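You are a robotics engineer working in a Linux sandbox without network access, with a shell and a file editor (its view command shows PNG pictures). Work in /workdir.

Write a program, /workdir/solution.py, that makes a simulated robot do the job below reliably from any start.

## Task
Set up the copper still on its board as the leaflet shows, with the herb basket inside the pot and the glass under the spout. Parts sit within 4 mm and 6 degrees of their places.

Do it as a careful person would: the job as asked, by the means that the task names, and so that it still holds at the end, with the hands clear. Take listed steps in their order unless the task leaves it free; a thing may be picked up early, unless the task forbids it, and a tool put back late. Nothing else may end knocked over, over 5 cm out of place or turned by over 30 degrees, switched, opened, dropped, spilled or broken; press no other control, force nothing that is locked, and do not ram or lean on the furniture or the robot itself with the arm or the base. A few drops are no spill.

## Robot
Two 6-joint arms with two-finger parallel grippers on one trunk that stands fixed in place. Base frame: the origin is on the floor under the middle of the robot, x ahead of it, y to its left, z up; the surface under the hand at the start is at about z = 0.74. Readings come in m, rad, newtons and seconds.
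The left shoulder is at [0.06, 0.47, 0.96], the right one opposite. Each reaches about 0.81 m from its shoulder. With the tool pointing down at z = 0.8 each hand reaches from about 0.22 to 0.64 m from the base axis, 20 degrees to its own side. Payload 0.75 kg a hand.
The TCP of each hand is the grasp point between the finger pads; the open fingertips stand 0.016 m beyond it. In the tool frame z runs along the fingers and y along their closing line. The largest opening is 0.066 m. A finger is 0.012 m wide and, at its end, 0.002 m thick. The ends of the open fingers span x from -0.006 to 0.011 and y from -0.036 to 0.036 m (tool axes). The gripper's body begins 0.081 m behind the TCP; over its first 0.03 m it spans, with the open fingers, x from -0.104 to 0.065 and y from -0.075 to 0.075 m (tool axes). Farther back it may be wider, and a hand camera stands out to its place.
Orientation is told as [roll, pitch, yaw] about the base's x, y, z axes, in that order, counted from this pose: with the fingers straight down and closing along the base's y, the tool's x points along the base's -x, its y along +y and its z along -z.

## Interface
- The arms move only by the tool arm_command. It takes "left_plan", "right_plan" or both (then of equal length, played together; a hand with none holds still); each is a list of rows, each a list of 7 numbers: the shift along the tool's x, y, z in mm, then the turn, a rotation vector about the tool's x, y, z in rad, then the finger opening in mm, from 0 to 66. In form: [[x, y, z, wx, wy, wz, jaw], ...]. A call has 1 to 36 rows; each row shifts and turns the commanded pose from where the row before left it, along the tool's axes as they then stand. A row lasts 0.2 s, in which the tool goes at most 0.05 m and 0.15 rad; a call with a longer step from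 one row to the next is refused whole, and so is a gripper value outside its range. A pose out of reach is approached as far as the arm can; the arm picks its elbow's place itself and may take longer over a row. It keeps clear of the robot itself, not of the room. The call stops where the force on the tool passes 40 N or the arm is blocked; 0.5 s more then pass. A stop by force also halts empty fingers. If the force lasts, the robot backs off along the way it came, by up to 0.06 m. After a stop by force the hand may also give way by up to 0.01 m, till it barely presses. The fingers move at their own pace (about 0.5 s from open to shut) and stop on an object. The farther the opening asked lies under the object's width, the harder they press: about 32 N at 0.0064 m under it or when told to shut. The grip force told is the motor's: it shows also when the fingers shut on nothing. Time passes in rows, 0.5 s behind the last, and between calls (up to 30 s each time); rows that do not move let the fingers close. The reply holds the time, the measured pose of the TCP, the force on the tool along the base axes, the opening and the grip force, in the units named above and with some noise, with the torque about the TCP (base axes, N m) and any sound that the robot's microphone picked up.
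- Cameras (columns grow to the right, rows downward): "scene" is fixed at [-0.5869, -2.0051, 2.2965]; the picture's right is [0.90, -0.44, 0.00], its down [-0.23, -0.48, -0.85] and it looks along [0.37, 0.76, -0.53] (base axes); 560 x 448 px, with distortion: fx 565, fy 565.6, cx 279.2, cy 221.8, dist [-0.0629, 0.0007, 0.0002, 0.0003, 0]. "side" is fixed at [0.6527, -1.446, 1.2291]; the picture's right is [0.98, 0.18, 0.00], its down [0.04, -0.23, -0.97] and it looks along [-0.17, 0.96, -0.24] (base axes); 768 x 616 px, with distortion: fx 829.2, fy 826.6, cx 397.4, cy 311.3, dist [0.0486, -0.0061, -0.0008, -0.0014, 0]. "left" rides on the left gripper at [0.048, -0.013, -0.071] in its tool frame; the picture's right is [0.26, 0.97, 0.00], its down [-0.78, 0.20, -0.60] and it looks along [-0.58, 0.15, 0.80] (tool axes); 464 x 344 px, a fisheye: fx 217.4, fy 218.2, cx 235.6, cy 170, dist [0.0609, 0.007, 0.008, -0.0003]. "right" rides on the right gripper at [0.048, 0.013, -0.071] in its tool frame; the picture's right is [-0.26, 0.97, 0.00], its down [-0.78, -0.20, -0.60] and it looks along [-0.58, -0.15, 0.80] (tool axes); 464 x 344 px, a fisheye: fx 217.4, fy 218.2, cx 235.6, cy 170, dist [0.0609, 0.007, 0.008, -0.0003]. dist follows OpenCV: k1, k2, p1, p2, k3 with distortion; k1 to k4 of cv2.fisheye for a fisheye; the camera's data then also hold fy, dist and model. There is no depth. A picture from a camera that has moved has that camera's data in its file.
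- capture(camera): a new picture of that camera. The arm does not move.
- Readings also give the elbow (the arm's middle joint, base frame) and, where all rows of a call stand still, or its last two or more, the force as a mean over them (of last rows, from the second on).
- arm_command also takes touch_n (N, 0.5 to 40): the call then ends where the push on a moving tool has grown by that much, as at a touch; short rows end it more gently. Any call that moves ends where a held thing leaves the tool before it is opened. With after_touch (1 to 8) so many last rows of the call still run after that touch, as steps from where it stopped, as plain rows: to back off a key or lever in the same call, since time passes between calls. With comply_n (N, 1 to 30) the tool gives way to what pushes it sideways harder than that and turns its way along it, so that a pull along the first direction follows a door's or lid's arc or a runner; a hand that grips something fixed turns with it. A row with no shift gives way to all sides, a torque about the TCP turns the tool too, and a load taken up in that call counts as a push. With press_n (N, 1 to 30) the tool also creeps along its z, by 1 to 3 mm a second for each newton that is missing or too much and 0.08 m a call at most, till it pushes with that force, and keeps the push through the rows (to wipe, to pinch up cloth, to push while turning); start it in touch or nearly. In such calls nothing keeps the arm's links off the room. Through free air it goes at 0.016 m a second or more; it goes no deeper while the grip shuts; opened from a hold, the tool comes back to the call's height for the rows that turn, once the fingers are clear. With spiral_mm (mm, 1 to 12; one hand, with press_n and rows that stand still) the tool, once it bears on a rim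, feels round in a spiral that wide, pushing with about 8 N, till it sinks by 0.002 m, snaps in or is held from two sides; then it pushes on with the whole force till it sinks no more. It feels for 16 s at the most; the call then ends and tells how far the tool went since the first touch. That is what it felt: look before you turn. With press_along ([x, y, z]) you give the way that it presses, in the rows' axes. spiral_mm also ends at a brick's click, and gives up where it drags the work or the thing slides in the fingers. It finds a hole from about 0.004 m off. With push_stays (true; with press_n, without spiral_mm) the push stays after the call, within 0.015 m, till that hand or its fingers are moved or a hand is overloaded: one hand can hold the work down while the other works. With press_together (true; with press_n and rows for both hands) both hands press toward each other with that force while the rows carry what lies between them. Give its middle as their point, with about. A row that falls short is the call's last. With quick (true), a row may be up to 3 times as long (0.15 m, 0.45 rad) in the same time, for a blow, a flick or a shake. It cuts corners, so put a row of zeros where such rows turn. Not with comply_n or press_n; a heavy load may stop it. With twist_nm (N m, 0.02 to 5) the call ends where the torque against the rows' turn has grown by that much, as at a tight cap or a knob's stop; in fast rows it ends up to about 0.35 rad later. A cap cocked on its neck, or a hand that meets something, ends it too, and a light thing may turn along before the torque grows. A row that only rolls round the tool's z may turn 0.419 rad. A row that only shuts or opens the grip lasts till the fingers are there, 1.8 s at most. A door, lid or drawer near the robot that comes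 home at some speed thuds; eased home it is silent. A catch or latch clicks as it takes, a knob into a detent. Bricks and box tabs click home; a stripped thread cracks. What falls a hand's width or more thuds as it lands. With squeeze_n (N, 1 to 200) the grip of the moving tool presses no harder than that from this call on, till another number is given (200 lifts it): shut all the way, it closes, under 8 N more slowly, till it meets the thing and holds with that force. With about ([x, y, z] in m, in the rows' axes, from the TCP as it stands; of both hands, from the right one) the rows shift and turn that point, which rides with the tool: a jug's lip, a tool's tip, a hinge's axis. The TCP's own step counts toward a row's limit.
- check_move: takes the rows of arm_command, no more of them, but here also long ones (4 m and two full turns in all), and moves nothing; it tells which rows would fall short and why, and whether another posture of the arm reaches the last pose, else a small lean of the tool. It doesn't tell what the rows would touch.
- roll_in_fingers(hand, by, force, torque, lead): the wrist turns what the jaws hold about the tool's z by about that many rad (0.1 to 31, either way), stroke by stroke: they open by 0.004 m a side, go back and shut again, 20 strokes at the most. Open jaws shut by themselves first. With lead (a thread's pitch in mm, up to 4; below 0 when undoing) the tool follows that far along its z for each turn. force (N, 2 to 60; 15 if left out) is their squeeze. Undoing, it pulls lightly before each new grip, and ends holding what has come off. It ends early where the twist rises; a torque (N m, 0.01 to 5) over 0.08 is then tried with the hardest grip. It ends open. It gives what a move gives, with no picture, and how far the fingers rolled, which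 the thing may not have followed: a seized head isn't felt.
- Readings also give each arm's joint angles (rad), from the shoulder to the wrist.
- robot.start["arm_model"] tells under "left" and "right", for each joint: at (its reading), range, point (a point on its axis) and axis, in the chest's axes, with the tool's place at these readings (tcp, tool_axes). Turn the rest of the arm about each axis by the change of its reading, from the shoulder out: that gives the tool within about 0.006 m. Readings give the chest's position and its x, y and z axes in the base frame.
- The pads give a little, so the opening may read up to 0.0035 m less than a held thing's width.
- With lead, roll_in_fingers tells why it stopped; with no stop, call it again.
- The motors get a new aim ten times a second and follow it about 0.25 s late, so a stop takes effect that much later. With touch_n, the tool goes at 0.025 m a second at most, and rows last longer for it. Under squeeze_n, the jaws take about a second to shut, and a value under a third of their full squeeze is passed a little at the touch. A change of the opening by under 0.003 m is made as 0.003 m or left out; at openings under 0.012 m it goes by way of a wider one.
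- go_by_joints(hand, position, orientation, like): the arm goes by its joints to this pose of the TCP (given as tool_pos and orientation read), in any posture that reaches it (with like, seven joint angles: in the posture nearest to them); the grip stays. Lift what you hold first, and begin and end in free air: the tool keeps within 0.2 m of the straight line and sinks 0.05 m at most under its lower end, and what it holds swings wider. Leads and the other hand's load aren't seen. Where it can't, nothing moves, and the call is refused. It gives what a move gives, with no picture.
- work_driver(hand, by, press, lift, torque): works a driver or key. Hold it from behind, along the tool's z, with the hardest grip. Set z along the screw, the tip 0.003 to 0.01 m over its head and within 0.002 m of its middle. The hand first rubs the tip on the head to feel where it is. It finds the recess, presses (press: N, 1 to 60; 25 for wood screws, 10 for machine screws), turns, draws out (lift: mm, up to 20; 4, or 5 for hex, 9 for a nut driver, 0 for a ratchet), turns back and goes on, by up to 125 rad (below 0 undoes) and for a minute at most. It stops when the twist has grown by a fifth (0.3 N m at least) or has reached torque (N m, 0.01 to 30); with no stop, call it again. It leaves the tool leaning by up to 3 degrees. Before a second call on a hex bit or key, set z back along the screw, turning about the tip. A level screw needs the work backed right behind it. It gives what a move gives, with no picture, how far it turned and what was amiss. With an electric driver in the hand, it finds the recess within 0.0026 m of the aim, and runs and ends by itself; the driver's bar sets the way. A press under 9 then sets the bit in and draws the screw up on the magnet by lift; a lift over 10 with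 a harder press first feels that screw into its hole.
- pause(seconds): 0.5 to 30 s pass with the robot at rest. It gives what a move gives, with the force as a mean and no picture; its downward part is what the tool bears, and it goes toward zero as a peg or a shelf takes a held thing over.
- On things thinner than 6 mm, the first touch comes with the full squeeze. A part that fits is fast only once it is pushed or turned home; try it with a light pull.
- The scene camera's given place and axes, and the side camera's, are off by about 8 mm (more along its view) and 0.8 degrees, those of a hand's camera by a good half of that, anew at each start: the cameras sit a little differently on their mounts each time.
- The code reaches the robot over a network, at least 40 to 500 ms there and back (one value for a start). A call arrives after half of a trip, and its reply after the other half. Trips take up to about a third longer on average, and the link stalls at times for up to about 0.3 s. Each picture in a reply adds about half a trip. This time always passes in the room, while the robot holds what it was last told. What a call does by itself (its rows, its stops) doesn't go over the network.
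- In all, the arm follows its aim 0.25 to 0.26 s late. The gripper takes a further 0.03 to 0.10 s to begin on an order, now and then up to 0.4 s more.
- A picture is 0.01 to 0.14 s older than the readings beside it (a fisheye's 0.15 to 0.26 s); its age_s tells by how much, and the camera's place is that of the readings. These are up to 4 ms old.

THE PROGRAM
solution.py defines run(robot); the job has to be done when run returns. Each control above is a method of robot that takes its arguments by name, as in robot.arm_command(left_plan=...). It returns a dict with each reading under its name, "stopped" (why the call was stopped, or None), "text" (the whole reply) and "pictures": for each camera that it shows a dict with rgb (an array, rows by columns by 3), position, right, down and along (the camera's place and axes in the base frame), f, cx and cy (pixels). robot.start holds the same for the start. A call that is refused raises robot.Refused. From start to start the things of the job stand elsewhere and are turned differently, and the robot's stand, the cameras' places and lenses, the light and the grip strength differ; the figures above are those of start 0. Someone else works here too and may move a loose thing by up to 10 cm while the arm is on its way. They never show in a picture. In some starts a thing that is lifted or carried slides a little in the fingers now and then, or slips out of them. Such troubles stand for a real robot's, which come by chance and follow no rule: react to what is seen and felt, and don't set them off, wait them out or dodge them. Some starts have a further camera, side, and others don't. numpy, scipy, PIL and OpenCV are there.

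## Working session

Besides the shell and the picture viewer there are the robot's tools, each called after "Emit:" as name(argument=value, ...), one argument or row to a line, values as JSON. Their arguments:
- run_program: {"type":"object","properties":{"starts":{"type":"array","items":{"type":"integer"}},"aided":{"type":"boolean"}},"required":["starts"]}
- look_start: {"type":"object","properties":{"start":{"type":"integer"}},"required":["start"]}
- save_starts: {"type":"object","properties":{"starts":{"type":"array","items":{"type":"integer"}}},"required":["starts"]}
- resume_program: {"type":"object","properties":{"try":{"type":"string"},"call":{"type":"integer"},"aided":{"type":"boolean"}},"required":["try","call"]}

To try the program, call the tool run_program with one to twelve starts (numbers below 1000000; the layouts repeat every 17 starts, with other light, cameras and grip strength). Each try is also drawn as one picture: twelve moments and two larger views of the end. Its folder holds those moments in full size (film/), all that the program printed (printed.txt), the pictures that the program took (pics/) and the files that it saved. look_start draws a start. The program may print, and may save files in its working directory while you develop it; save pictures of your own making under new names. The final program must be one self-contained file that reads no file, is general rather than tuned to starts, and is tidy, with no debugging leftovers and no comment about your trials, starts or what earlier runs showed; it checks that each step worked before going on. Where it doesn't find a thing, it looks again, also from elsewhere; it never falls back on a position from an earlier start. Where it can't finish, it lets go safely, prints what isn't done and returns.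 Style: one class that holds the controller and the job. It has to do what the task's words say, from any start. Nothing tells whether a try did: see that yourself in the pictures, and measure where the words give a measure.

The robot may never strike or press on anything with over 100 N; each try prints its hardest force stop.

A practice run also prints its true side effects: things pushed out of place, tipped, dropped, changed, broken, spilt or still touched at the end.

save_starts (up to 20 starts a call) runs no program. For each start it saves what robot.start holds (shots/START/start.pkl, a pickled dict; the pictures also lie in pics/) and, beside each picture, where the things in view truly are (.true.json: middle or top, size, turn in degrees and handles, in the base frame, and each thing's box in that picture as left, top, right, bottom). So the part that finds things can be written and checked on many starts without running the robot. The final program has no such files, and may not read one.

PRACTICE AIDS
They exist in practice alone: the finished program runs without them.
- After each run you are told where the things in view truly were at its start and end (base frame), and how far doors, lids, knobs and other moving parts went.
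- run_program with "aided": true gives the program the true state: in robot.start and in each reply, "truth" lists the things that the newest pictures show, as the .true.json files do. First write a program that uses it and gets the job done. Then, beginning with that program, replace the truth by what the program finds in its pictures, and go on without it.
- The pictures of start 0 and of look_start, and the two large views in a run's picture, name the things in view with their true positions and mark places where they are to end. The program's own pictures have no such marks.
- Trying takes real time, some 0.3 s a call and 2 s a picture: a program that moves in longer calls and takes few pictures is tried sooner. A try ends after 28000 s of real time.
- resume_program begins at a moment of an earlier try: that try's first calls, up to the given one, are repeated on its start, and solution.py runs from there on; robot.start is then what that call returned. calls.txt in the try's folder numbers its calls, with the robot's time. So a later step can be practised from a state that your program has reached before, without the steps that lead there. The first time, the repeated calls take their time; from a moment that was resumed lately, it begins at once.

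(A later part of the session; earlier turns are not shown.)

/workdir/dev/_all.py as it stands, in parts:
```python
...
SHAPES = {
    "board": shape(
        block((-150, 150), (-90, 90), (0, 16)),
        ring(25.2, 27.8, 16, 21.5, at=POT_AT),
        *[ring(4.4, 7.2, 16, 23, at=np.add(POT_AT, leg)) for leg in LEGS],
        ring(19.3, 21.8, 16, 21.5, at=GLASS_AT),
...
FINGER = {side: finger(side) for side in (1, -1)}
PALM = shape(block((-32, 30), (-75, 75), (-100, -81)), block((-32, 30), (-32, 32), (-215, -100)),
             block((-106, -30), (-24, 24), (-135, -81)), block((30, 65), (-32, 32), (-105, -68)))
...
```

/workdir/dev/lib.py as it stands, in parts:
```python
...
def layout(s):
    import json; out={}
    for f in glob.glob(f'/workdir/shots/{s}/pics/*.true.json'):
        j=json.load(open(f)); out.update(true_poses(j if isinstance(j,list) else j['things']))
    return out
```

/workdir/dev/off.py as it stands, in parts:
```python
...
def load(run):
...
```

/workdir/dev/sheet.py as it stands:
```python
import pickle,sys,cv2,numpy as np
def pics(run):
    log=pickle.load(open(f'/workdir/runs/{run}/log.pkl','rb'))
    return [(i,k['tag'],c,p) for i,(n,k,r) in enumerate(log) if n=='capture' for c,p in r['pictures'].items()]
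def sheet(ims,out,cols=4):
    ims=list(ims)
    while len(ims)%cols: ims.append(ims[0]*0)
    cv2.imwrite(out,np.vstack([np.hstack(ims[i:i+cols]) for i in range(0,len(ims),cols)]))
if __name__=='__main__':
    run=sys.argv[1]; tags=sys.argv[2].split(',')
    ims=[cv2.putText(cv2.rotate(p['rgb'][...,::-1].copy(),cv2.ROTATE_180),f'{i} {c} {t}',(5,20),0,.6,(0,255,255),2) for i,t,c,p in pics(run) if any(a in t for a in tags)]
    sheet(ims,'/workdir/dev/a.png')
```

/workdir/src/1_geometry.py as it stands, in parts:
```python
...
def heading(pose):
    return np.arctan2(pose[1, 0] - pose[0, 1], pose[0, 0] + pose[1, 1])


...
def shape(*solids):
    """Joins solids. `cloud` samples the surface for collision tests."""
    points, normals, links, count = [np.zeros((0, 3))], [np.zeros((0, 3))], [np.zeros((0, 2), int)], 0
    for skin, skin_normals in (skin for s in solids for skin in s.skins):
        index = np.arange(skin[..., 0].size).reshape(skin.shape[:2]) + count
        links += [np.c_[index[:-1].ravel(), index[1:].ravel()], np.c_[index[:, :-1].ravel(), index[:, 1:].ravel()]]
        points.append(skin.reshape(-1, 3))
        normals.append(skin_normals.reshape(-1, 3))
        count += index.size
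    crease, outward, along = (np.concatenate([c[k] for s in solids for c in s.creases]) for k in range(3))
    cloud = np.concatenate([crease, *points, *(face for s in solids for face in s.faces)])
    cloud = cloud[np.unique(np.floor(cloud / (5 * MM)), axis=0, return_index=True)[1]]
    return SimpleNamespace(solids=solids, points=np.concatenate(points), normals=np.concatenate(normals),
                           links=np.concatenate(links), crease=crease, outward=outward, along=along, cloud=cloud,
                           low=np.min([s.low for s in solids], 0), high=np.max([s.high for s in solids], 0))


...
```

```bash
cd /workdir && cat src/6a_belief.py src/6b_find.py dev/lib.py dev/d1.py dev/truth.py
```

```text
# ---------------------------------------------------------------- the job

# Expected errors of an arm: its base, joint zeros, joint sag per N m, joint play, flange,
# a wander that changes with the posture, and the camera's mount.
ARM_ERRORS = block_diag(spread(12, 0.5), np.diag((np.array([1.5, 2.5, 2, 2.5, 3.5, 2.5]) * DEG) ** 2),
                        np.diag((np.array([0.01, 0.4, 0.4, 1.5, 2, 1]) * DEG) ** 2),
                        np.diag((np.array([0.01, 0.01, 0.01, 0.3, 0.3, 0.3]) * DEG) ** 2),
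                        spread(1.5, 0.3), spread(0.7, 0.2), spread(5, 0.5))
PICTURE_ERROR = spread(0.15, 0.1)
SEEN = 0.55  # the share of a part's outline that a picture has to bear out
SEEN_BY = {"thermometer": 0.45}


class Failure(Exception):
    """A step cannot go on as planned."""


class StillBuilder:
    """Controls both arms and builds the still."""

    def __init__(self, robot):
        self.robot = robot
        self.reading = robot.start
        self.slot = {hand: 42 * i + np.arange(42) for i, hand in enumerate(HANDS)}
        self.slot.update({name: 84 + 6 * i + np.arange(6) for i, name in enumerate(SHAPES)})
        self.anchor = {}  # poses of the known parts: in the room, or in the tool frame while held
        self.held_by = {}
        self.clarity = {}
        self.joints = {hand: self.read_joints(hand) for hand in HANDS}
        self.width = {hand: self.reading[hand + "_grip_width"] for hand in HANDS}
        self.forget()

    # ------------------------------------------------------------ what is known

    def forget(self):
        self.state = np.zeros(84 + 6 * len(SHAPES))
        self.doubt = block_diag(ARM_ERRORS, ARM_ERRORS, np.zeros((6 * len(SHAPES),) * 2))

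    def read_pose(self, hand):
        axes = Rotation.from_euler("xyz", self.reading[hand + "_orientation"]).as_matrix() @ FINGERS_DOWN
        return frame(self.reading[hand + "_tool_pos"], axes)

    def read_joints(self, hand):
        return joints_for(hand, self.read_pose(hand))

    def arm_errors(self, hand):
        return self.state[self.slot[hand]].reshape(7, 6)

    def joint_slack(self, hand, joints):
        """What the arm's weight adds to its joints, and the two terms that it is made of."""
        _, _, sag, play, *_ = self.arm_errors(hand)
        torque = weight_torques(hand, linkage(hand, joints))
        side = np.tanh(torque / 0.04)
        return sag * torque + play * side, torque, side

    def arm_base(self, hand):
        return frame(SHOULDER[hand]) @ nudge(self.arm_errors(hand)[0]) @ frame(-SHOULDER[hand])

    def tool_slopes(self, hand, joints=None):
        """The true tool frame, and its twist for a change of the state."""
        joints = self.joints[hand] if joints is None else joints
        _, zero, _, _, flange, wander, _ = self.arm_errors(hand)
        slack, torque, side = self.joint_slack(hand, joints + zero)
        chain = linkage(hand, joints + zero + slack)
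        axes = chain.tool[:3, :3]
        by_joint = np.c_[np.cross(chain.axes, chain.tool[:3, 3] - chain.points) @ axes, chain.axes @ axes].T
        slopes = np.zeros((6, len(self.state)))
        slopes[:, self.slot[hand][:36]] = np.c_[carried(frame(-SHOULDER[hand]) @ chain.tool), by_joint,
                                                by_joint * torque, by_joint * side, np.eye(6), np.eye(6)]
        return self.arm_base(hand) @ chain.tool @ nudge(flange + wander), slopes

    def tool(self, hand, joints=None):
        return self.tool_slopes(hand, joints)[0]

    def mount(self, hand):
        return MOUNT[hand] @ nudge(self.arm_errors(hand)[6])

    def camera_slopes(self, hand):
        tool, slopes = self.tool_slopes(hand)
        slopes = carried(self.mount(hand)) @ slopes
        slopes[:, self.slot[hand][36:]] = np.eye(6)
        return tool @ self.mount(hand), slopes

    def own_pose(self, name):
        return self.anchor[name] @ nudge(self.state[self.slot[name]])

    def part_slopes(self, name):
        pose, slopes = self.own_pose(name), np.zeros((6, len(self.state)))
        if name in self.held_by:
            tool, slopes = self.tool_slopes(self.held_by[name])
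            pose, slopes = tool @ pose, carried(pose) @ slopes
        slopes[:, self.slot[name]] = np.eye(6)
        return pose, slopes

    def pose(self, name):
        return self.part_slopes(name)[0]

    def seen_from(self, hand, name):
        """A part's pose in a camera's frame, and its twist for a change of the state."""
        camera, camera_slopes = self.camera_slopes(hand)
        pose, slopes = self.part_slopes(name)
        pose = inverse(camera) @ pose
        return pose, slopes - carried(pose) @ camera_slopes

    def fingers_from(self, hand):
        pose, slopes = inverse(self.mount(hand)), np.zeros((6, len(self.state)))
        slopes[:, self.slot[hand][36:]] = -carried(pose)
        return pose, slopes

    def believe(self, name, pose, covariance, hand=None):
        """Starts a part's estimate anew, in the room or in a hand."""
        slot = self.slot[name]
        self.anchor[name], self.state[slot] = pose, 0
        self.doubt[slot], self.doubt[:, slot] = 0, 0
        self.doubt[np.ix_(slot, slot)] = covariance
        self.held_by.pop(name, None)
        if hand:
            self.held_by[name] = hand

    def loosen(self, name, covariance):
        self.doubt[np.ix_(self.slot[name], self.slot[name])] += covariance

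    def moved_to(self, hand, joints):
        """Notes new joint readings; the arm's wander renews with the way it has gone."""
        kept = np.exp(-np.linalg.norm(joints - self.joints[hand]) / 0.6)
        slot = self.slot[hand][30:36]
        self.state[slot] *= kept
        self.doubt[slot] *= kept
        self.doubt[:, slot] *= kept
        self.doubt[np.ix_(slot, slot)] += (1 - kept ** 2) * ARM_ERRORS[30:36, 30:36]
        self.joints[hand] = joints

    def absorb(self, fit, predict):
        """Iterated Kalman update with a fit; `predict` gives the fitted pose and its slopes from the state."""
        before = self.state.copy()
        for _ in range(3 if fit.doubt > 5 else 1):
            pose, slopes = predict()
            shared = self.doubt @ slopes.T
            gain = shared @ np.linalg.inv(np.eye(6) + fit.information @ (slopes @ shared + PICTURE_ERROR))
            miss = gap(pose, fit.pose) + slopes @ (self.state - before)
            self.state = before + gain @ (fit.information @ miss + fit.pull)
        self.doubt = self.doubt - gain @ fit.information @ shared.T
        self.doubt = (self.doubt + self.doubt.T) / 2

    def screens(self, hand, without=()):
        """Everything that may hide a part from a hand's camera, in that camera's frame."""
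        back = inverse(self.camera_slopes(hand)[0])
        other = OTHER[hand]
        return ([(SHAPES[name], back @ self.pose(name), 0.3 * MM) for name in self.anchor if name not in without]
                + [(model, back @ pose, 2 * MM) for model, pose in hand_pieces(self.tool(other), self.width[other])])

    def study_fingers(self, hand, view):
        pose, slopes = self.fingers_from(hand)
        fit = fit_shape(view, finger_edges(self.width[hand]), pose, slopes @ self.doubt @ slopes.T + PICTURE_ERROR)
        if fit and fit.support > SEEN:
            self.absorb(fit, lambda: self.fingers_from(hand))

    def study(self, hand, view, names=None):
        """Fits the known parts to a picture, the largest first, and tells for each that is in view how it went."""
        def apparent_size(name):
            middle = apply(self.seen_from(hand, name)[0], (SHAPES[name].low + SHAPES[name].high) / 2)
            return np.linalg.norm(SHAPES[name].high - SHAPES[name].low) / np.linalg.norm(middle)

        sizes = {name: apparent_size(name) for name in self.anchor if names is None or name in names}
        fits = {}
        for name in sorted((name for name in sizes if sizes[name] > 0.16), key=lambda name: -sizes[name]):
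            pose, slopes = self.seen_from(hand, name)
            if in_view(view, apply(pose, SHAPES[name].cloud)).mean() < 0.08:
                continue
            fit = fit_shape(view, SHAPES[name], pose, slopes @ self.doubt @ slopes.T + PICTURE_ERROR,
                            self.screens(hand, [name]))
            if fit and fit.count >= 20:
                fit.good = fit.support > SEEN_BY.get(name, SEEN) and fit.surprise < 9
                if fit.good:
                    self.absorb(fit, lambda: self.seen_from(hand, name))
                fits[name] = fit
        return fits

    # ------------------------------------------------------------ finding things

    def rate_place(self, name, pose, views, slack):
        """Fits a part near a pose in the views that show it best. Gives their support and the fitted pose."""
        model, shown = SHAPES[name], []
        for view in views:
            local = inverse(view.camera) @ pose
            share = in_view(view, apply(local, model.cloud[::5])).mean()
            if share > 0.35:
                shown.append((share ** 2 / np.linalg.norm(local[:3, 3]), len(shown), view))
        views = [view for _, _, view in sorted(shown, reverse=True)[:6]]
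        screens = [[(SHAPES[other], inverse(view.camera) @ self.pose(other), 2 * MM)
                    for other in self.anchor if other != name] for view in views]
        fits = []
        for view, others in zip(views, screens):
            prior = self.resting_doubt(name, pose, slack, 1.2 * slack) + spread(0.35 * slack, 0.06 * slack)
            fit = fit_shape(view, model, inverse(view.camera) @ pose, prior, others)
            if fit and fit.count >= 25:
                fits.append((fit.support, view.camera @ fit.pose))
            if len(fits) == 3 or len(fits) == 2 and max(fits[0][0], fits[1][0]) < 0.4:
                break
        if not fits:
            return 0, pose
        found = np.median([gap(pose, fitted) for _, fitted in fits], 0)
        scatter = np.mean([np.linalg.norm(gap(pose, fitted)[:3] - found[:3]) for _, fitted in fits])
        fitted = pose @ nudge(found)
        pose = frame([*fitted[:2, 3], pose[2, 3]]) @ spin(heading(fitted @ inverse(pose))) @ frame(axes=pose[:3, :3])
        support = np.mean([support for support, _ in fits])
        return support - 25 * max(scatter - 2 * MM, 0) - 0.04 * (3 - len(fits)), pose

    def best_turn(self, name, pose, views):
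        """Turns a nearly round part so that its legs or its spout lie on edges. Also tells how clearly."""
        angles = turns_of(name, 5 * DEG)
        scores = np.zeros(len(angles))
        thin = shape(*SHAPES[name].solids[1:] if name == "trivet" else SHAPES[name].solids[2:])
        for view in views:
            local = inverse(view.camera) @ pose
            if np.linalg.norm(local[:3, 3]) > 0.5 or in_view(view, apply(local, SHAPES[name].cloud[::5])).mean() < 0.5:
                continue
            others = [(SHAPES[other], inverse(view.camera) @ self.pose(other), MM)
                      for other in self.anchor if other != name]
            fit = fit_shape(view, shape(SHAPES[name].solids[0]), local, spread([3, 3, 2], [0.5, 0.5, 0.01]), others)
            if not fit or fit.support < 0.45:
                continue
            for i, angle in enumerate(angles):
                turned_pose = fit.pose @ spin(angle)
                points, normals = visible_edges(view, thin, turned_pose,
                                                others + [(shape(SHAPES[name].solids[0]), fit.pose, MM)], 2.0)
                if len(points):
                    strength = edge_scores(view, turned_pose, points, normals, np.zeros((1, 6)), 1.3)[0]
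                    scores[i] += len(points) * (strength - 0.3)
        best = scores.argmax()
        rival = scores[np.abs(wrapped(angles - angles[best], PERIOD[name])) > 25 * DEG].max()
        return pose @ spin(angles[best]), scores[best] - max(rival, 0)

    def resting_doubt(self, name, pose, shift, turn):
        """The covariance of a part that lies on the table, given deviations in mm and degrees along the table."""
        loose = 1.5 if name == "pipe" or lean(pose) > 0.2 else 0.1
        turn = turn if name in PERIOD or lean(pose) > 0.2 else 0.01
        back = block_diag(pose[:3, :3].T, pose[:3, :3].T)
        return back @ spread([shift, shift, loose], [loose, loose, turn]) @ back.T

    def search(self, names, views, centre=None, slack=4.0):
        """Looks for parts in views whose cameras are known, all over the table or round a centre."""
        low, high = np.array([0.2, -0.68, TABLE + 2 * MM]), np.array([0.86, 0.68, TABLE + 0.15])
        if centre is not None:
            low[:2], high[:2] = centre[:2] - 0.24, centre[:2] + 0.24
        volumes = colour_volumes(views, {COLOUR_OF[name] for name in names}, low, high)
        for name in names:
            foot = frame(UP * (TABLE + (PIPE_ON_REST if name == "pipe" else 0)))
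            angles = turns_of(name, 6 * DEG) if name in ("board", "rest", "pipe") else [0]
            best, found = 0, None
            for score, pose in likely_places(SHAPES[name], [foot @ spin(a) for a in angles], volumes[COLOUR_OF[name]],
                                             low, 16 if name == "thermometer" else 6):
                if self.overlaps(name, pose):
                    continue
                support, pose = self.rate_place(name, pose, views, slack)
                if support > SEEN_BY.get(name, SEEN) - 0.05 and support + 0.3 * score > best:
                    best, found = support + 0.3 * score, pose
            if found is not None:
                if name in ("trivet", "cooler"):
                    found, self.clarity[name] = self.best_turn(name, found, views)
                self.believe(name, found, self.resting_doubt(name, found, 4, 4))

    def overlaps(self, name, pose):
        """Whether a part at this pose would stand inside another."""
        cloud = apply(pose, SHAPES[name].cloud[::3])
        return any((distance_to(SHAPES[other], apply(inverse(self.pose(other)), cloud), MM) < -2 * MM).mean() > 0.12
                   for other in self.anchor if other != name)
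import glob,pickle,sys,time
sys.path.insert(0,'/workdir/dev')
_src=''.join(open(_f).read() for _f in sorted(glob.glob('/workdir/src/*.py'))); open('/workdir/dev/_all.py','w').write(_src)
exec(compile(_src,'/workdir/dev/_all.py','exec'))
from sheet import sheet
np.set_printoptions(precision=2,suppress=True,linewidth=190)
NS=SimpleNamespace
exec(open('/workdir/dev/truth.py').read())
def overlay(view,items,s=2,label='',mask=False,gamma=1):
    im=((view.image[...,::-1]/255)**gamma*255).astype(np.uint8)
    if mask: im[view.usable==0,2]=np.maximum(im[view.usable==0,2],170)
    im=cv2.resize(im,None,fx=s,fy=s,interpolation=cv2.INTER_CUBIC)
    for X,c in items:
        for u in project(view.lens,X): cv2.circle(im,tuple(np.round(((u+.5)*s-.5)*16).astype(int)),12,c,-1,shift=4)
    return cv2.putText(cv2.rotate(im,cv2.ROTATE_180),label,(5,20),0,.55,(0,255,255),2)
def layout(s):
    import json; out={}
    for f in glob.glob(f'/workdir/shots/{s}/pics/*.true.json'):
        j=json.load(open(f)); out.update(true_poses(j if isinstance(j,list) else j['things']))
    return out
from lib import *
for run in ('005_start3','005_start12'):
    L=pickle.load(open(f'dev/tour_{run}.pkl','rb')); V=[]
    for o in L:
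        if o.cam[2,3]>.97: v=make_view(o.v.lens); v.usable=o.v.usable; v.camera=o.cam; V.append(v)
    V=V[::2]; B=StillBuilder(NS(start=pickle.load(open('shots/3/start.pkl','rb')))); t=time.time(); B.search(list(COLOUR_OF),V); print(len(V),time.time()-t,B.clarity)
    T=true_poses(pickle.load(open(f'runs/{run}/log.pkl','rb'))[0][2]['truth'])
    for n in COLOUR_OF: print(n,(gap(T[n],B.pose(n))*[1e3,1e3,1e3,57,57,57])[[0,1,5]] if n in B.anchor and n in T else None,end='; ')
NAMES={'still board':'board','spirit burner':'burner','still trivet':'trivet','copper still pot':'pot','herb basket':'basket','onion shaped still head':'head','little green glass':'glass','worm cooler':'cooler','swan neck pipe':'pipe','dial thermometer':'thermometer','thermometer holder':'holder','pipe rest':'rest'}
def true_poses(things):
    out={}
    for t in things:
        n=NAMES.get(t['name'])
        if n is None: continue
        c=t.get('centre') or t['middle']
        T=frame([*c[:2],c[2]-t['size'][2]/2])@spin(np.radians(t['yaw']))
        out[n]=T@frame({'cooler':[0,.018,0],'pipe':[-.0755,0,0]}.get(n,[0,0,0]))
    return out
```

View /workdir/start0/pics/000_side.png

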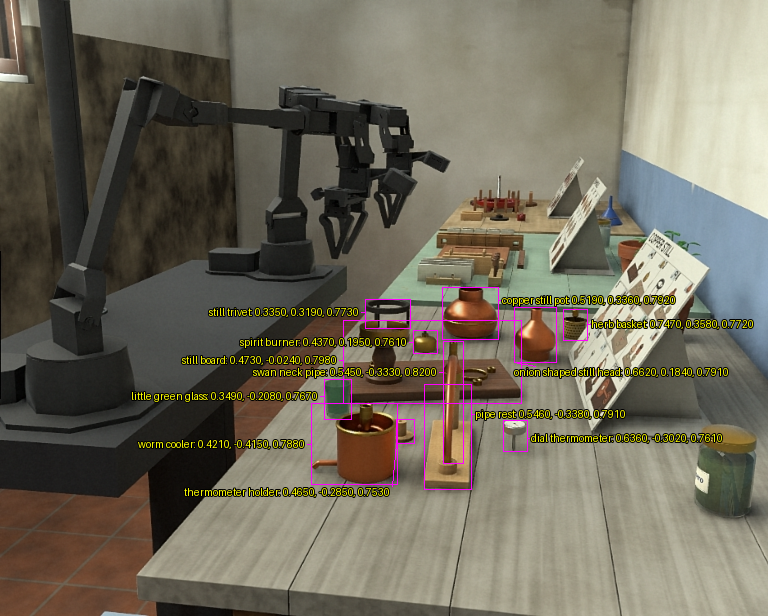

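```bash
cd /workdir && cat dev/xbase.py dev/x1.py dev/x3.py dev/e1.py dev/sheet.py; ls runs/* start0/pics shots/0 shots/0/pics; python -c "
import json;j=json.load(open('shots/0/pics/000_scene.true.json'));print(json.dumps(j)[:3500])"
```

```text
import numpy as np, pickle, time, cv2
from scipy.spatial.transform import Rotation as Rot
R0=np.diag([-1.,1,-1])
def rpy2R(o): return Rot.from_euler('xyz',o).as_matrix()@R0
def R2rpy(R): return Rot.from_matrix(R@R0).as_euler('xyz')
def Rz(a): return Rot.from_rotvec([0,0,a]).as_matrix()
def Ry(a): return Rot.from_rotvec([0,a,0]).as_matrix()
def Rx(a): return Rot.from_rotvec([a,0,0]).as_matrix()
def tool(az,tilt,roll=0): return Rz(az)@Ry(-tilt)@R0@Rz(roll)
SH={'left':np.array([.06,.47,.96]),'right':np.array([.06,-.47,.96])}
CAMP={'left':np.array([.048,-.013,-.071]),'right':np.array([.048,.013,-.071])}
class X:
    def __init__(s,robot):
        s.r=robot; s.last=robot.start; s.log=[('start',None,robot.start)]
        s.cmd={h:s.pose(h) for h in SH}; s.jaw={h:66 for h in SH}
    def pose(s,h): return np.array(s.last[h+'_tool_pos']),rpy2R(s.last[h+'_orientation'])
    def call(s,name,tag=None,**k):
        t=time.time()
        r=getattr(s.r,name)(**k)
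        if 'left_tool_pos' in r: s.last=r
        s.log.append((name,dict(k,tag=tag,cmd=dict(s.cmd)),r))
        print(len(s.log)-1,name,tag,'t',r.get('t'),'stopped',r.get('stopped'),'pics',list(r.get('pictures',{})),'%.1fs'%(time.time()-t))
        return r
    def rows(s,h,p,R,jaw=None,step=.03,rstep=.1,hold=0):
        p0,Ra=s.cmd[h]
        if jaw is not None: s.jaw[h]=jaw
        w=Rot.from_matrix(Ra.T@R).as_rotvec()
        n=max(1,int(np.ceil(max(np.linalg.norm(p-p0)/step,np.linalg.norm(w)/rstep))))
        out=[]
        for i in range(n):
            Ri=Ra@Rot.from_rotvec(w*i/n).as_matrix()
            out.append([float(v) for v in [*(Ri.T@(p-p0)/n*1000),*(w/n),s.jaw[h]]])
        out+=[[0,0,0,0,0,0,s.jaw[h]]]*hold
        s.cmd[h]=(np.array(p),R)
        return out
    def move(s,h,p,R,jaw=None,tag=None,step=.03,rstep=.1,hold=1,**k):
        rows=s.rows(h,np.array(p,float),R,jaw,step,rstep,hold)
        for i in range(0,len(rows),36):
            r=s.call('arm_command',tag=tag,**{h+'_plan':rows[i:i+36]},**k)
            if r['stopped']:
                s.cmd[h]=s.pose(h); break
        pm,Rm=s.pose(h)
        print('   err mm',np.round((pm-p)*1000,1),'deg',np.round(np.degrees(Rot.from_matrix(Rm@R.T).as_rotvec()),2),'F',r[h+'_force'],'q',r[h+'_joint angles'],'w',r[h+'_grip_width'])
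        return r
    def save(s): pickle.dump(s.log,open('log.pkl','wb'))
L1=np.hypot(.06,.3);A1=np.arctan2(.06,.3);L2=.3;L3=.2
LO=np.array([-3.054,-1.815,.035,-3.054,-1.8326,-3.054]);HI=np.array([3.054,1.2217,3.1067,3.054,2.199,3.054])
def sgn(h): return np.array([-1,1,1,-1,1,-1.]) if h=='left' else np.ones(6)
def fk(h,q):
    q=np.array(q)*sgn(h)
    A=Rz(q[0]); e=SH[h]+A@Ry(q[1])@[.06,0,.3]; F=A@Ry(q[1]+q[2]); w=e+F[:,2]*L2
    R=F@Rz(q[3])@Ry(q[4])@Rz(q[5]); return w+R[:,2]*L3,R
def ik(h,p,R):
    w=p-R[:,2]*L3-SH[h]; d=np.linalg.norm(w)
    if d>.565: return None
    q1=np.arctan2(w[1],w[0]); b=np.arccos((d*d-L1*L1-L2*L2)/(2*L1*L2))
    up=np.arctan2(np.hypot(*w[:2]),w[2])-np.arctan2(L2*np.sin(b),L1+L2*np.cos(b))
    q2=up-A1;q3=b+A1
    M=(Rz(q1)@Ry(q2+q3)).T@R
    q5=np.arccos(np.clip(M[2,2],-1,1)); q4=np.arctan2(M[1,2],M[0,2]); q6=np.arctan2(M[2,1],-M[2,0])
    q=np.array([q1,q2,q3,q4,q5,q6])*sgn(h)
    return q if (q>LO).all() and (q<HI).all() else None
def truth(st):
    T=st['truth']
    return {t['name']:t for t in (T if isinstance(T,list) else T['things'])}
def shot(x,h,p,R,tag,jaw=None):
    if ik(h,np.array(p,float),R) is None: print('skip',tag); return
    x.move(h,p,R,tag=tag,jaw=jaw); x.call('capture',tag=tag,camera=h)

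CAMR={'left':np.array([[.26,.97,0],[-.78,.2,-.6],[-.58,.15,.8]]).T,'right':np.array([[-.26,.97,0],[-.78,-.2,-.6],[-.58,-.15,.8]]).T}
def view(h,P,R,D,up=.25):
    d=R@CAMR[h]@[0,-np.sin(up),np.cos(up)]
    return np.array(P)-D*d-R@CAMP[h]
def run(robot):
    x=X(robot); T=truth(robot.start)
    b=T['still board']; B=Rz(np.radians(b['yaw']))
    T['ring']=dict(centre=np.array([*b['centre'][:2],.77])+B@[-.075,0,0],foot_top_z=[.74,.8],size=[.1,.1,.02])
    T['ped']=dict(centre=np.array([*b['centre'][:2],.80])+B@[.085,-.01,0],foot_top_z=[.74,.856],size=[.15,.1,.02])
    pi=T['swan neck pipe']; P=Rz(np.radians(pi['yaw']))
    T['cap']=dict(centre=np.array([*pi['centre'][:2],.85])+P@[-.075,0,0],foot_top_z=[.74,.888],size=[.05,.05,.05])
    T['end']=dict(centre=np.array([*pi['centre'][:2],.79])+P@[.085,0,0],foot_top_z=[.74,.85],size=[.05,.05,.05])
    def clear(p,R):
        pts=np.array([[0,0,.016],[0,.036,.016],[0,-.036,.016]]+[[a,c,z] for a in(-.104,0,.065) for c in(-.075,0,.075) for z in(-.081,-.13)]+[[0,c,-.04] for c in (-.05,.05)])@R.T+p
        if pts[:,2].min()<.775: return False
        for n,t in T.items():
            if n in('ring','ped','cap','end'): continue
            l=(pts-t['centre'])@Rz(np.radians(t['yaw']))
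            if (np.abs(l)<np.array(t['size'])/2+.028).all(1).any(): return False
        return True
    try:
        x.move('right',[.3,-.45,1.05],tool(0,0))
        for h in ['left','right']:
            for n,t in T.items():
                c=np.array(t['centre'])
                if n in('pipe rest','leaflet') or 'yard' in n: continue
                if n not in('ring','ped','still board') and (c[1]>-.05)!=(h=='left'): continue
                az=np.arctan2(*(c-SH[h])[[1,0]])
                for daz,tilt,up in [(0,0,.55),(0,0,.1),(.9,.2,.25),(-.9,.2,.25),(0,.55,.1)]:
                    R=tool(az+daz,tilt)
                    for D in np.arange(.11+.5*max(t['size']),.34,.015):
                        p=view(h,c,R,D,up)
                        if clear(p,R) and ik(h,p,R) is not None: break
                    else: continue
                    p0,Rc=x.cmd[h]
                    if p0[2]<.93: x.move(h,[*p0[:2],.94],Rc,hold=0)
                    if p[2]<.93: x.move(h,[*p[:2],.94],R,hold=0)
                    shot(x,h,p,R,n)
            p0,Rc=x.cmd[h]; x.move(h,[*p0[:2],1.0],Rc)
            x.move(h,[.3,.45 if h=='left' else -.45,1.05],tool(0,0))
            if h=='left': pass
    finally: x.save()
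def run(robot):
    x=X(robot); out=[]
    def rec(tag,r): x.last=r; out.append((tag,x.cmd['right'],{k:v for k,v in r.items() if k!='truth'}))
    def mv(p,R,tag,hold=0,step=.03,rstep=.1):
        rec(tag,robot.arm_command(right_plan=x.rows('right',np.array(p,float),R,66,step,rstep,hold)))
    try:
        for p,R in [([.5,-.3,1.0],tool(.3,.5))]:
            p=np.array(p)
            r=robot.go_by_joints(hand='right',position=list(p+[0,0,.04]),orientation=list(map(float,R2rpy(R)))); x.cmd['right']=(p+[0,0,.04],R); rec('byj',r)
            mv(p,R,'down')
            for i in range(4): mv(p,R,'zero')
            for i in range(12): p=p-[0,0,.001]; mv(p,R,'z1')
            for i in range(2): rec('pause',robot.pause(seconds=.5))
            for i in range(8): p=p-[0,0,.001]; mv(p,R,'z1h',3)
            for i in range(10): p=p+[0,.001,0]; mv(p,R,'y1')
            for i in range(8): p=p+[0,.0003,0]; mv(p,R,'y.3')
            for i in range(8): p=p-[0,0,.005]; mv(p,R,'z5slow',2,.001)
            for i in range(6): p=p-[0,0,.005]; mv(p,R,'z5')
    finally: pickle.dump(out,open('out.pkl','wb'))
from lib import *
import lib
from types import SimpleNamespace as NS
def tour(run,verbose=True,shift=None):
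    log=pickle.load(open(f'runs/{run}/log.pkl','rb')); B=StillBuilder(NS(start=log[0][2])); T={}; first=set(); out=[]
    for i,(n,k,r) in enumerate(log):
        for name,P in true_poses(r.get('truth',[])).items():
            if name not in T or np.abs(P-T[name])[:3,3].max()>.004: T[name]=P; B.believe(name,P,spread([1,1,.05] if name!='pipe' else 1,[.02,.02,1] if name!='pipe' else 1))
        if 'left_tool_pos' in r:
            B.reading=r
            for h in HANDS: B.moved_to(h,B.read_joints(h))
        if n!='capture': continue
        for h,p in r['pictures'].items():
            if h not in HANDS: continue
            t=time.time(); v=make_view(p); C=frame(p['position'],Rotation.from_matrix(np.array([p['right'],p['down'],p['along']]).T).as_matrix())
            if h not in first: B.study_fingers(h,v); first.add(h)
            mask_fingers(v,B.mount(h),B.width[h]); pre=B.tool(h); _,J=B.tool_slopes(h); sd=np.sqrt(np.diag(J@B.doubt@J.T))
            fits=B.study(h,v); d=gap(pre,B.tool(h))*[1e3,1e3,1e3,57.3,57.3,57.3]
            out.append(NS(i=i,h=h,v=v,fits=fits,d=d,cam=B.camera_slopes(h)[0],poses={n:B.pose(n) for n in B.anchor},q=B.joints[h],tool=gap(B.read_pose(h),C@inverse(MOUNT[h]))))
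            if verbose and (np.abs(d[:3]).max()>2.5 or sum(not f.good for f in fits.values())>0): print(i,h[0],'%.1fs'%(time.time()-t),'d',d,'sd %.1f'%(sd[:3].max()*1e3),len(fits),' '.join(f'{n}:{f.count}/{f.support:.2f}/{f.surprise:.0f}' for n,f in fits.items() if not f.good))
    return B,out
if __name__=='__main__':
  for run in ('005_start3','005_start12'):
    B,out=tour(run)
    for h in HANDS:
        D=np.array([o.d for o in out if o.h==h])[5:]; print(h,'innov rms',np.sqrt((D**2).mean(0)),'cam-tool',np.array([o.tool for o in out if o.h==h]).mean(0)*1e3); e=B.arm_errors(h); print(e[0,:3]*1e3,np.degrees(e[1:4]).ravel(),e[4,:3]*1e3)
    for n in SHAPES:
        F=[o.fits[n] for o in out if n in o.fits]; print(n,len(F),np.percentile([f.support for f in F],[5,25,50,95]),np.percentile([f.surprise for f in F],[50,95]),end='; ')
    pickle.dump([NS(h=o.h,v=NS(lens=o.v.lens,usable=o.v.usable),cam=o.cam,poses=o.poses,good=[n for n,f in o.fits.items() if f.good]) for o in out],open(f'dev/tour_{run}.pkl','wb'))
import pickle,sys,cv2,numpy as np
def pics(run):
    log=pickle.load(open(f'/workdir/runs/{run}/log.pkl','rb'))
    return [(i,k['tag'],c,p) for i,(n,k,r) in enumerate(log) if n=='capture' for c,p in r['pictures'].items()]
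def sheet(ims,out,cols=4):
    ims=list(ims)
    while len(ims)%cols: ims.append(ims[0]*0)
    cv2.imwrite(out,np.vstack([np.hstack(ims[i:i+cols]) for i in range(0,len(ims),cols)]))
if __name__=='__main__':
    run=sys.argv[1]; tags=sys.argv[2].split(',')
    ims=[cv2.putText(cv2.rotate(p['rgb'][...,::-1].copy(),cv2.ROTATE_180),f'{i} {c} {t}',(5,20),0,.6,(0,255,255),2) for i,t,c,p in pics(run) if any(a in t for a in tags)]
    sheet(ims,'/workdir/dev/a.png')
runs/002_start3:
pics

runs/003_start0:
calls.txt
film
film.png
log.pkl
pics
printed.txt
solution.py

runs/004_start0:
calls.txt
film
film.png
log.pkl
pics
printed.txt
solution.py

runs/005_start12:
calls.txt
film
film.png
log.pkl
pics
printed.txt
solution.py

runs/005_start3:
calls.txt
film
film.png
log.pkl
pics
printed.txt
solution.py

runs/006_start12:
calls.txt
film
film.png
out.pkl
pics
printed.txt
solution.py

runs/006_start3:
calls.txt
film
film.png
out.pkl
pics
printed.txt
solution.py

runs/007_start3:
calls.txt
film
film.png
out.pkl
pics
printed.txt
solution.py

shots/0:
pics
start.pkl

shots/0/pics:
000_left.json
000_left.png
000_left.true.json
000_right.json
000_right.png
000_right.true.json
000_scene.json
000_scene.png
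000_scene.true.json
000_side.json
000_side.png
000_side.true.json

start0/pics:
000_left.json
000_left.png
000_right.json
000_right.png
000_scene.json
000_scene.png
000_side.json
000_side.png
{"time_s": 0.0, "things": [{"name": "still board", "centre": [0.473, -0.024, 0.798], "size": [0.3, 0.18, 0.116], "yaw": -165.0, "tilt": 0, "foot_top_z": [0.74, 0.856], "box": [258, 224, 326, 266]}, {"name": "spirit burner", "centre": [0.437, 0.195, 0.761], "size": [0.048, 0.048, 0.042], "yaw": -146.0, "tilt": 0, "foot_top_z": [0.74, 0.782], "box": [261, 218, 270, 229]}, {"name": "still trivet", "centre": [0.335, 0.319, 0.773], "size": [0.1, 0.1, 0.066], "yaw": -83.0, "tilt": 0, "foot_top_z": [0.74, 0.806], "box": [227, 203, 246, 223]}, {"name": "copper still pot", "centre": [0.519, 0.336, 0.792], "size": [0.12, 0.12, 0.104], "yaw": -175.0, "tilt": 0, "foot_top_z": [0.74, 0.844]}, {"name": "herb basket", "centre": [0.747, 0.358, 0.772], "size": [0.054, 0.054, 0.064], "yaw": -114.0, "tilt": 0, "foot_top_z": [0.74, 0.804], "box": [298, 187, 308, 200]}, {"name": "onion shaped still head", "centre": [0.662, 0.184, 0.791], "size": [0.082, 0.078, 0.102], "yaw": -108.0, "tilt": 0, "foot_top_z": [0.74, 0.842], "box": [297, 199, 313, 219]}, {"name": "little green glass", "centre": [0.349, -0.208, 0.767], "size": [0.043, 0.043, 0.055], "yaw": -179.0, "tilt": 0, "foot_top_z": [0.74, 0.795], "box": [281, 261, 291, 276]}, {"name": "worm cooler", "centre": [0.421, -0.415, 0.788], "size": [0.08, 0.116, 0.097], "yaw": -83.0, "tilt": 0, "foot_top_z": [0.74, 0.837], "box": [312, 275, 336, 300]}, {"name": "swan neck pipe", "centre": [0.545, -0.333, 0.82], "size": [0.181, 0.03, 0.136], "yaw": -86.0, "tilt": 0, "foot_top_z": [0.752, 0.888], "box": [325, 241, 350, 284]}, {"name": "dial thermometer", "centre":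 [0.636, -0.302, 0.761], "size": [0.034, 0.034, 0.042], "yaw": 118.0, "tilt": 0, "foot_top_z": [0.74, 0.782], "box": [348, 259, 355, 268]}, {"name": "thermometer holder", "centre": [0.465, -0.285, 0.753], "size": [0.04, 0.04, 0.027], "yaw": -90.0, "tilt": 0, "foot_top_z": [0.74, 0.767], "box": [312, 270, 321, 279]}, {"name": "pipe rest", "centre": [0.546, -0.338, 0.791], "size": [0.22, 0.06, 0.102], "yaw": -86.0, "tilt": 0, "foot_top_z": [0.74, 0.842], "box": [319, 254, 358, 293]}]}
```

```bash
cd /workdir && python - <<'E'
p='src/1_geometry.py'; s=open(p).read()
s=s.replace("""    crease, outward, along = (np.concatenate([c[k] for s in solids for c in s.creases]) for k in range(3))""","""    crease, outward, along = (np.concatenate([points[0], *(c[k] for s in solids for c in s.creases)]) for k in range(3))""")
open(p,'w').write(s)
E
time python dev/d1.py
```

```text
15 13.959876775741577 {'cooler': np.float64(43.01221942901611), 'trivet': np.float64(42.41356658935547)}
board None; rest [1.51 0.4  0.16]; pot [ 0.93  1.08 18.9 ]; cooler [1.41 0.89 1.99]; head [  0.3    0.31 -68.64]; pipe [ 0.81 -1.64  0.65]; trivet [ -0.97   0.06 119.3 ]; basket [ -0.54  -0.56 100.48]; burner None; glass [   0.31    0.25 -140.27]; holder [ 1.13 -0.12 89.54]; thermometer [ 2.   -0.69 76.6 ]; 14 10.997408390045166 {'trivet': np.float64(31.826379776000977)}
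board None; rest [ 1.43  0.6  -0.43]; pot [-0.19  0.64 80.58]; cooler None; head [ 0.58  0.35 50.74]; pipe [ 1.3  -0.35 -0.32]; trivet [  -0.28   -1.16 -121.86]; basket [ -1.01  -0.22 100.48]; burner [   1.92    0.52 -125.35]; glass [-0.5  -0.96  8.95]; holder None; thermometer [ 0.83 -1.59 -1.99]; 
real	0m25.964s
user	0m29.903s
sys	0m0.574s
```

View /workdir/start0/pics/000_scene.png

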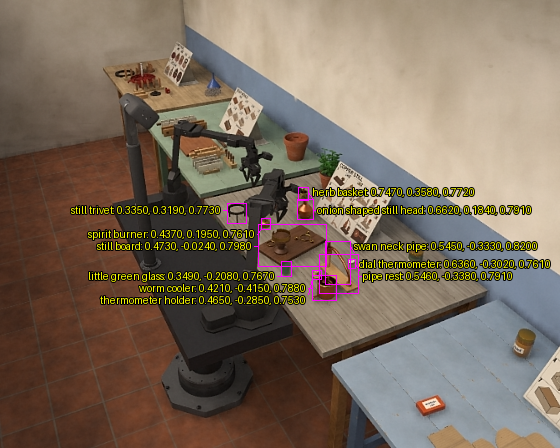

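```bash
cd /workdir && head -12 runs/005_start3/printed.txt | cut -c1-250; head -8 runs/005_start3/calls.txt | cut -c1-250; python - <<'E'
import pickle
log=pickle.load(open('runs/005_start3/log.pkl','rb'))
for n,k,r in log[1:5]:
    print(n,list(r.keys()),list(r['pictures'])); print(r['text'][:900])
    for c,p in r['pictures'].items(): print({k:v for k,v in p.items() if k!='rgb'})
E
python - <<'E'
import sys; sys.path.insert(0,'/workdir/dev')
from lib import *
print({n:len(m.cloud) for n,m in SHAPES.items()},len(PALM.cloud),len(FINGER[1].cloud))
for s in range(17):
    L=layout(s); print(s,' '.join(f'{n[:4]}({P[0,3]:.2f},{P[1,3]:.2f}'+(f',{np.degrees(heading(P)):.0f})' if n in('board','cooler') else ')') for n,P in L.items() if n not in('holder','rest')))
E
```

```text
1 arm_command None t 2.4 stopped None pics [] 1.5s
   err mm [ 4.5  1.  -1.5] deg [ 0.29  0.46 -0.12] F [11.3, 2.5, 4.6] q [0.08, -0.368, 0.0, 1.983, 0.007, 1.536, 0.08] w 0.0661
2 arm_command None t 5.5 stopped None pics [] 1.9s
   err mm [ 2.4  0.9 10.3] deg [-0.35 -0.41  0.36] F [2.4, -1.9, 6.4] q [1.028, 0.548, 0.0, 1.243, -0.045, 0.794, 0.075] w 0.0661
3 arm_command still board t 6.7 stopped None pics [] 1.0s
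   err mm [ 1.1  0.9 10.4] deg [-0.42 -0.4   0.16] F [2.3, -1.3, 5.8] q [1.028, 0.586, 0.0, 1.319, -0.045, 0.675, 0.077] w 0.0661
4 capture still board t None stopped None pics ['left'] 0.8s
5 arm_command None t 8.0 stopped None pics [] 0.7s
   err mm [ -1.3   4.8 -21. ] deg [1.9  0.98 0.24] F [0.7, -0.4, -9.0] q [1.03, 0.583, 0.0, 1.274, -0.044, 0.773, 0.073] w 0.0661
6 arm_command None t 11.4 stopped None pics [] 2.1s
   err mm [-1.4 -4.4  4.1] deg [-1.2  -0.15 -0.21] F [-14.7, 4.5, -4.3] q [0.3, 0.326, 0.0, 1.52, 0.019, 1.288, -0.03] w 0.0661
7 arm_command spirit burner t 13.1 stopped None pics [] 1.1s
1 2.4 s arm_command
2 5.5 s arm_command
3 6.7 s arm_command
4 6.8 s capture
5 8.0 s arm_command
6 11.4 s arm_command
7 13.1 s arm_command
8 13.2 s capture
arm_command ['stopped', 'text', 't', 'left_tool_pos', 'left_orientation', 'left_force', 'left_moment', 'left_grip_width', 'left_grip_force', 'left_joint angles', 'left_elbow', 'right_tool_pos', 'right_orientation', 'right_force', 'right_moment', 'right_grip_width', 'right_grip_force', 'right_joint angles', 'right_elbow', "right joints allow a turn about the tool's z of", 'chest position', 'chest axes', 'head pan, tilt', 'truth', 'pictures'] []
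t: 2.4
left_tool_pos: [0.3468, 0.0717, 1.005]
left_orientation: [0.012, 0.007, 0.0]
left_force: [2.6, -4.3, 2.0]
left_moment: [0.08, -0.01, 0.0]
left_grip_width: 0.0661
left_grip_force: 0.1
left_joint angles: [0.948, 0.49, 0.0, 1.052, 0.0, 1.613, 0.946]
left_elbow: [0.173, 0.313, 1.197]
right_tool_pos: [0.3045, -0.449, 1.0485]
right_orientation: [0.005, 0.008, -0.002]
right_force: [11.3, 2.5, 4.6]
right_moment: [-0.09, 0.05, -0.03]
right_grip_width: 0.0661
right_grip_force: 0.1
right_joint angles: [0.08, -0.368, 0.0, 1.983, 0.007, 1.536, 0.08]
right_elbow: [0.008, -0.474, 1.2609]
right joints allow a turn about the tool's z of: [2.967, -3.142]
chest position: [-0.0, 0.0, 0.96]
chest axes: [[1.0, 0.0, 0.0], [0.0, 1.0, 0.0], [0.0, 0.0, 1.0]]
head pan, tilt: [-0.204, 0.866]
arm_command ['stopped', 'text', 't', 'left_tool_pos', 'left_orientation', 'left_force', 'left_moment', 'left_grip_width', 'left_grip_force', 'left_joint angles', 'left_elbow', 'right_tool_pos', 'right_orientation', 'right_force', 'right_moment', 'right_grip_width', 'right_grip_force', 'right_joint angles', 'right_elbow', "left joints allow a turn about the tool's z of", 'chest position', 'chest axes', 'head pan, tilt', 'truth', 'pictures'] []
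t: 5.5
left_tool_pos: [0.3786, -0.0452, 0.9503]
left_orientation: [0.003, -0.559, -0.976]
left_force: [2.4, -1.9, 6.4]
left_moment: [0.38, 0.15, 0.0]
left_grip_width: 0.0661
left_grip_force: 0.1
left_joint angles: [1.028, 0.548, 0.0, 1.243, -0.045, 0.794, 0.075]
left_elbow: [0.1672, 0.2931, 1.1849]
right_tool_pos: [0.3041, -0.4491, 1.0482]
right_orientation: [0.005, 0.008, -0.002]
right_force: [9.2, 2.8, 3.8]
right_moment: [-0.11, 0.01, -0.02]
right_grip_width: 0.0661
right_grip_force: 0.0
right_joint angles: [0.08, -0.37, 0.0, 1.984, 0.007, 1.536, 0.08]
right_elbow: [0.0069, -0.4741, 1.2608]
left joints allow a turn about the tool's z of: [3.142, -2.967]
chest position: [-0.0, 0.0, 0.96]
chest axes: [[1.0, 0.0, 0.0], [0.0, 1.0, 0.0], [0.0, 0.0, 1.0]]
head pan, tilt: [-0.204, 0.866]
arm_command ['stopped', 'text', 't', 'left_tool_pos', 'left_orientation', 'left_force', 'left_moment', 'left_grip_width', 'left_grip_force', 'left_joint angles', 'left_elbow', 'right_tool_pos', 'right_orientation', 'right_force', 'right_moment', 'right_grip_width', 'right_grip_force', 'right_joint angles', 'right_elbow', "left joints allow a turn about the tool's z of", 'chest position', 'chest axes', 'head pan, tilt', 'truth', 'pictures'] []
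t: 6.7
left_tool_pos: [0.3773, -0.0452, 0.9089]
left_orientation: [0.002, -0.56, -0.979]
left_force: [2.3, -1.3, 5.8]
left_moment: [0.32, 0.27, 0.02]
left_grip_width: 0.0661
left_grip_force: 0.1
left_joint angles: [1.028, 0.586, 0.0, 1.319, -0.045, 0.675, 0.077]
left_elbow: [0.1709, 0.285, 1.1769]
right_tool_pos: [0.304, -0.4492, 1.0481]
right_orientation: [0.005, 0.008, -0.002]
right_force: [9.1, 1.9, 2.6]
right_moment: [-0.08, 0.05, -0.07]
right_grip_width: 0.0661
right_grip_force: 0.0
right_joint angles: [0.08, -0.37, 0.0, 1.984, 0.007, 1.536, 0.08]
right_elbow: [0.0069, -0.4741, 1.2608]
left joints allow a turn about the tool's z of: [3.142, -2.967]
chest position: [-0.0, 0.0, 0.96]
chest axes: [[1.0, 0.0, 0.0], [0.0, 1.0, 0.0], [0.0, 0.0, 1.0]]
head pan, tilt: [-0.204, 0.866]
capture ['stopped', 'text', 'taken', 'truth', 'pictures'] ['left']
taken
{'position': array([0.3227, 0.0132, 0.9431]), 'right': array([ 0.6811,  0.7197, -0.1342]), 'down': array([ 0.3583, -0.1678,  0.9184]), 'along': array([ 0.6384, -0.6737, -0.3722]), 'f': 217.4, 'cx': 235.6, 'cy': 170.0, 'fy': 218.2, 'dist': array([ 0.0609,  0.007 ,  0.008 , -0.0003]), 'model': 'fisheye', 'age_s': 0.199}
{'board': 5910, 'burner': 340, 'trivet': 587, 'pot': 2048, 'basket': 472, 'head': 1037, 'glass': 385, 'cooler': 1071, 'pipe': 662, 'thermometer': 156, 'holder': 127, 'rest': 1522} 3216 556
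0 boar(0.47,-0.02,-165) burn(0.44,0.20) triv(0.34,0.32) pot(0.52,0.34) bask(0.75,0.36) head(0.66,0.18) glas(0.35,-0.21) cool(0.44,-0.41,-83) pipe(0.54,-0.26) ther(0.64,-0.30)
1 boar(0.46,-0.06,29) burn(0.34,0.15) triv(0.35,0.27) pot(0.50,0.23) bask(0.56,0.42) head(0.67,0.26) glas(0.36,-0.32) cool(0.40,-0.43,-99) pipe(0.58,-0.27) ther(0.50,-0.43)
2 boar(0.59,0.08,-94) burn(0.30,0.01) triv(0.40,0.44) pot(0.38,0.20) bask(0.56,0.35) head(0.57,0.55) glas(0.54,-0.40) cool(0.38,-0.25,-7) pipe(0.57,-0.14) ther(0.41,-0.12)
3 boar(0.49,-0.18,177) burn(0.45,0.34) triv(0.46,0.21) pot(0.56,0.02) bask(0.30,0.22) head(0.42,0.04) glas(0.29,0.03) cool(0.35,-0.48,-127) pipe(0.54,-0.33) ther(0.47,-0.45)
4 boar(0.51,-0.01,164) burn(0.58,0.18) triv(0.54,0.52) pot(0.42,0.26) bask(0.69,0.38) head(0.58,0.29) glas(0.29,-0.11) cool(0.48,-0.34,-91) pipe(0.62,-0.21) ther(0.50,-0.25)
5 boar(0.55,0.04,176) burn(0.33,0.14) triv(0.31,0.38) pot(0.55,0.29) bask(0.70,0.27) head(0.65,0.51) glas(0.35,-0.11) cool(0.40,-0.38,-2) pipe(0.56,-0.23) ther(0.48,-0.32)
6 boar(0.49,-0.12,-86) burn(0.56,0.36) triv(0.35,0.28) pot(0.53,0.15) bask(0.31,0.07) head(0.70,0.22) glas(0.41,0.10) cool(0.46,-0.52,167) pipe(0.62,-0.35) ther(0.39,-0.35)
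7 boar(0.55,0.07,2) burn(0.44,0.24) triv(0.32,0.14) pot(0.59,0.27) bask(0.47,0.35) head(0.73,0.41) glas(0.51,-0.27) cool(0.33,-0.30,35) pipe(0.61,-0.10) ther(0.51,-0.39)
8 boar(0.44,-0.01,177) burn(0.39,0.26) triv(0.32,0.36) pot(0.58,0.31) bask(0.64,0.20) head(0.61,0.49) glas(0.32,-0.15) cool(0.45,-0.38,-110) pipe(0.57,-0.16) ther(0.39,-0.22)
9 boar(0.56,-0.05,-113) burn(0.37,-0.06) triv(0.32,0.36) pot(0.34,0.21) bask(0.46,0.39) head(0.58,0.33) glas(0.36,-0.34) cool(0.46,-0.47,11) pipe(0.59,-0.29) ther(0.32,-0.13)
10 boar(0.45,-0.01,85) burn(0.29,0.16) triv(0.34,0.32) pot(0.52,0.32) bask(0.42,0.47) head(0.66,0.13) glas(0.30,-0.06) cool(0.35,-0.38,88) pipe(0.57,-0.28) ther(0.63,-0.02)
11 boar(0.43,-0.08,2) burn(0.36,0.08) triv(0.33,0.24) pot(0.52,0.11) bask(0.38,0.41) head(0.61,0.32) glas(0.66,-0.28) cool(0.44,-0.46,88) pipe(0.58,-0.28) ther(0.65,-0.18)
12 boar(0.47,-0.06,-90) burn(0.37,0.27) triv(0.61,0.34) pot(0.49,0.18) bask(0.45,0.34) head(0.65,0.13) glas(0.33,-0.06) cool(0.31,-0.34,157) pipe(0.57,-0.34) ther(0.61,-0.12)
13 boar(0.44,-0.03,-89) burn(0.31,0.22) triv(0.36,0.35) pot(0.51,0.26) bask(0.64,0.10) head(0.52,0.41) glas(0.30,-0.08) cool(0.47,-0.48,-6) pipe(0.66,-0.16) ther(0.36,-0.22)
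14 boar(0.46,-0.13,-93) burn(0.38,0.08) triv(0.38,0.24) pot(0.57,0.15) bask(0.56,0.33) head(0.76,0.22) glas(0.64,-0.11) cool(0.53,-0.44,-88) pipe(0.63,-0.33) ther(0.70,-0.44)
15 boar(0.44,-0.04,-92) burn(0.30,0.04) triv(0.34,0.31) pot(0.50,0.23) bask(0.50,0.42) head(0.63,-0.03) glas(0.29,-0.24) cool(0.36,-0.43,27) pipe(0.67,-0.19) ther(0.62,-0.11)
16 boar(0.48,-0.04,-92) burn(0.62,0.11) triv(0.41,0.40) pot(0.48,0.20) bask(0.32,0.09) head(0.59,0.35) glas(0.36,-0.32) cool(0.41,-0.43,-18) pipe(0.61,-0.30) ther(0.29,-0.27)
```

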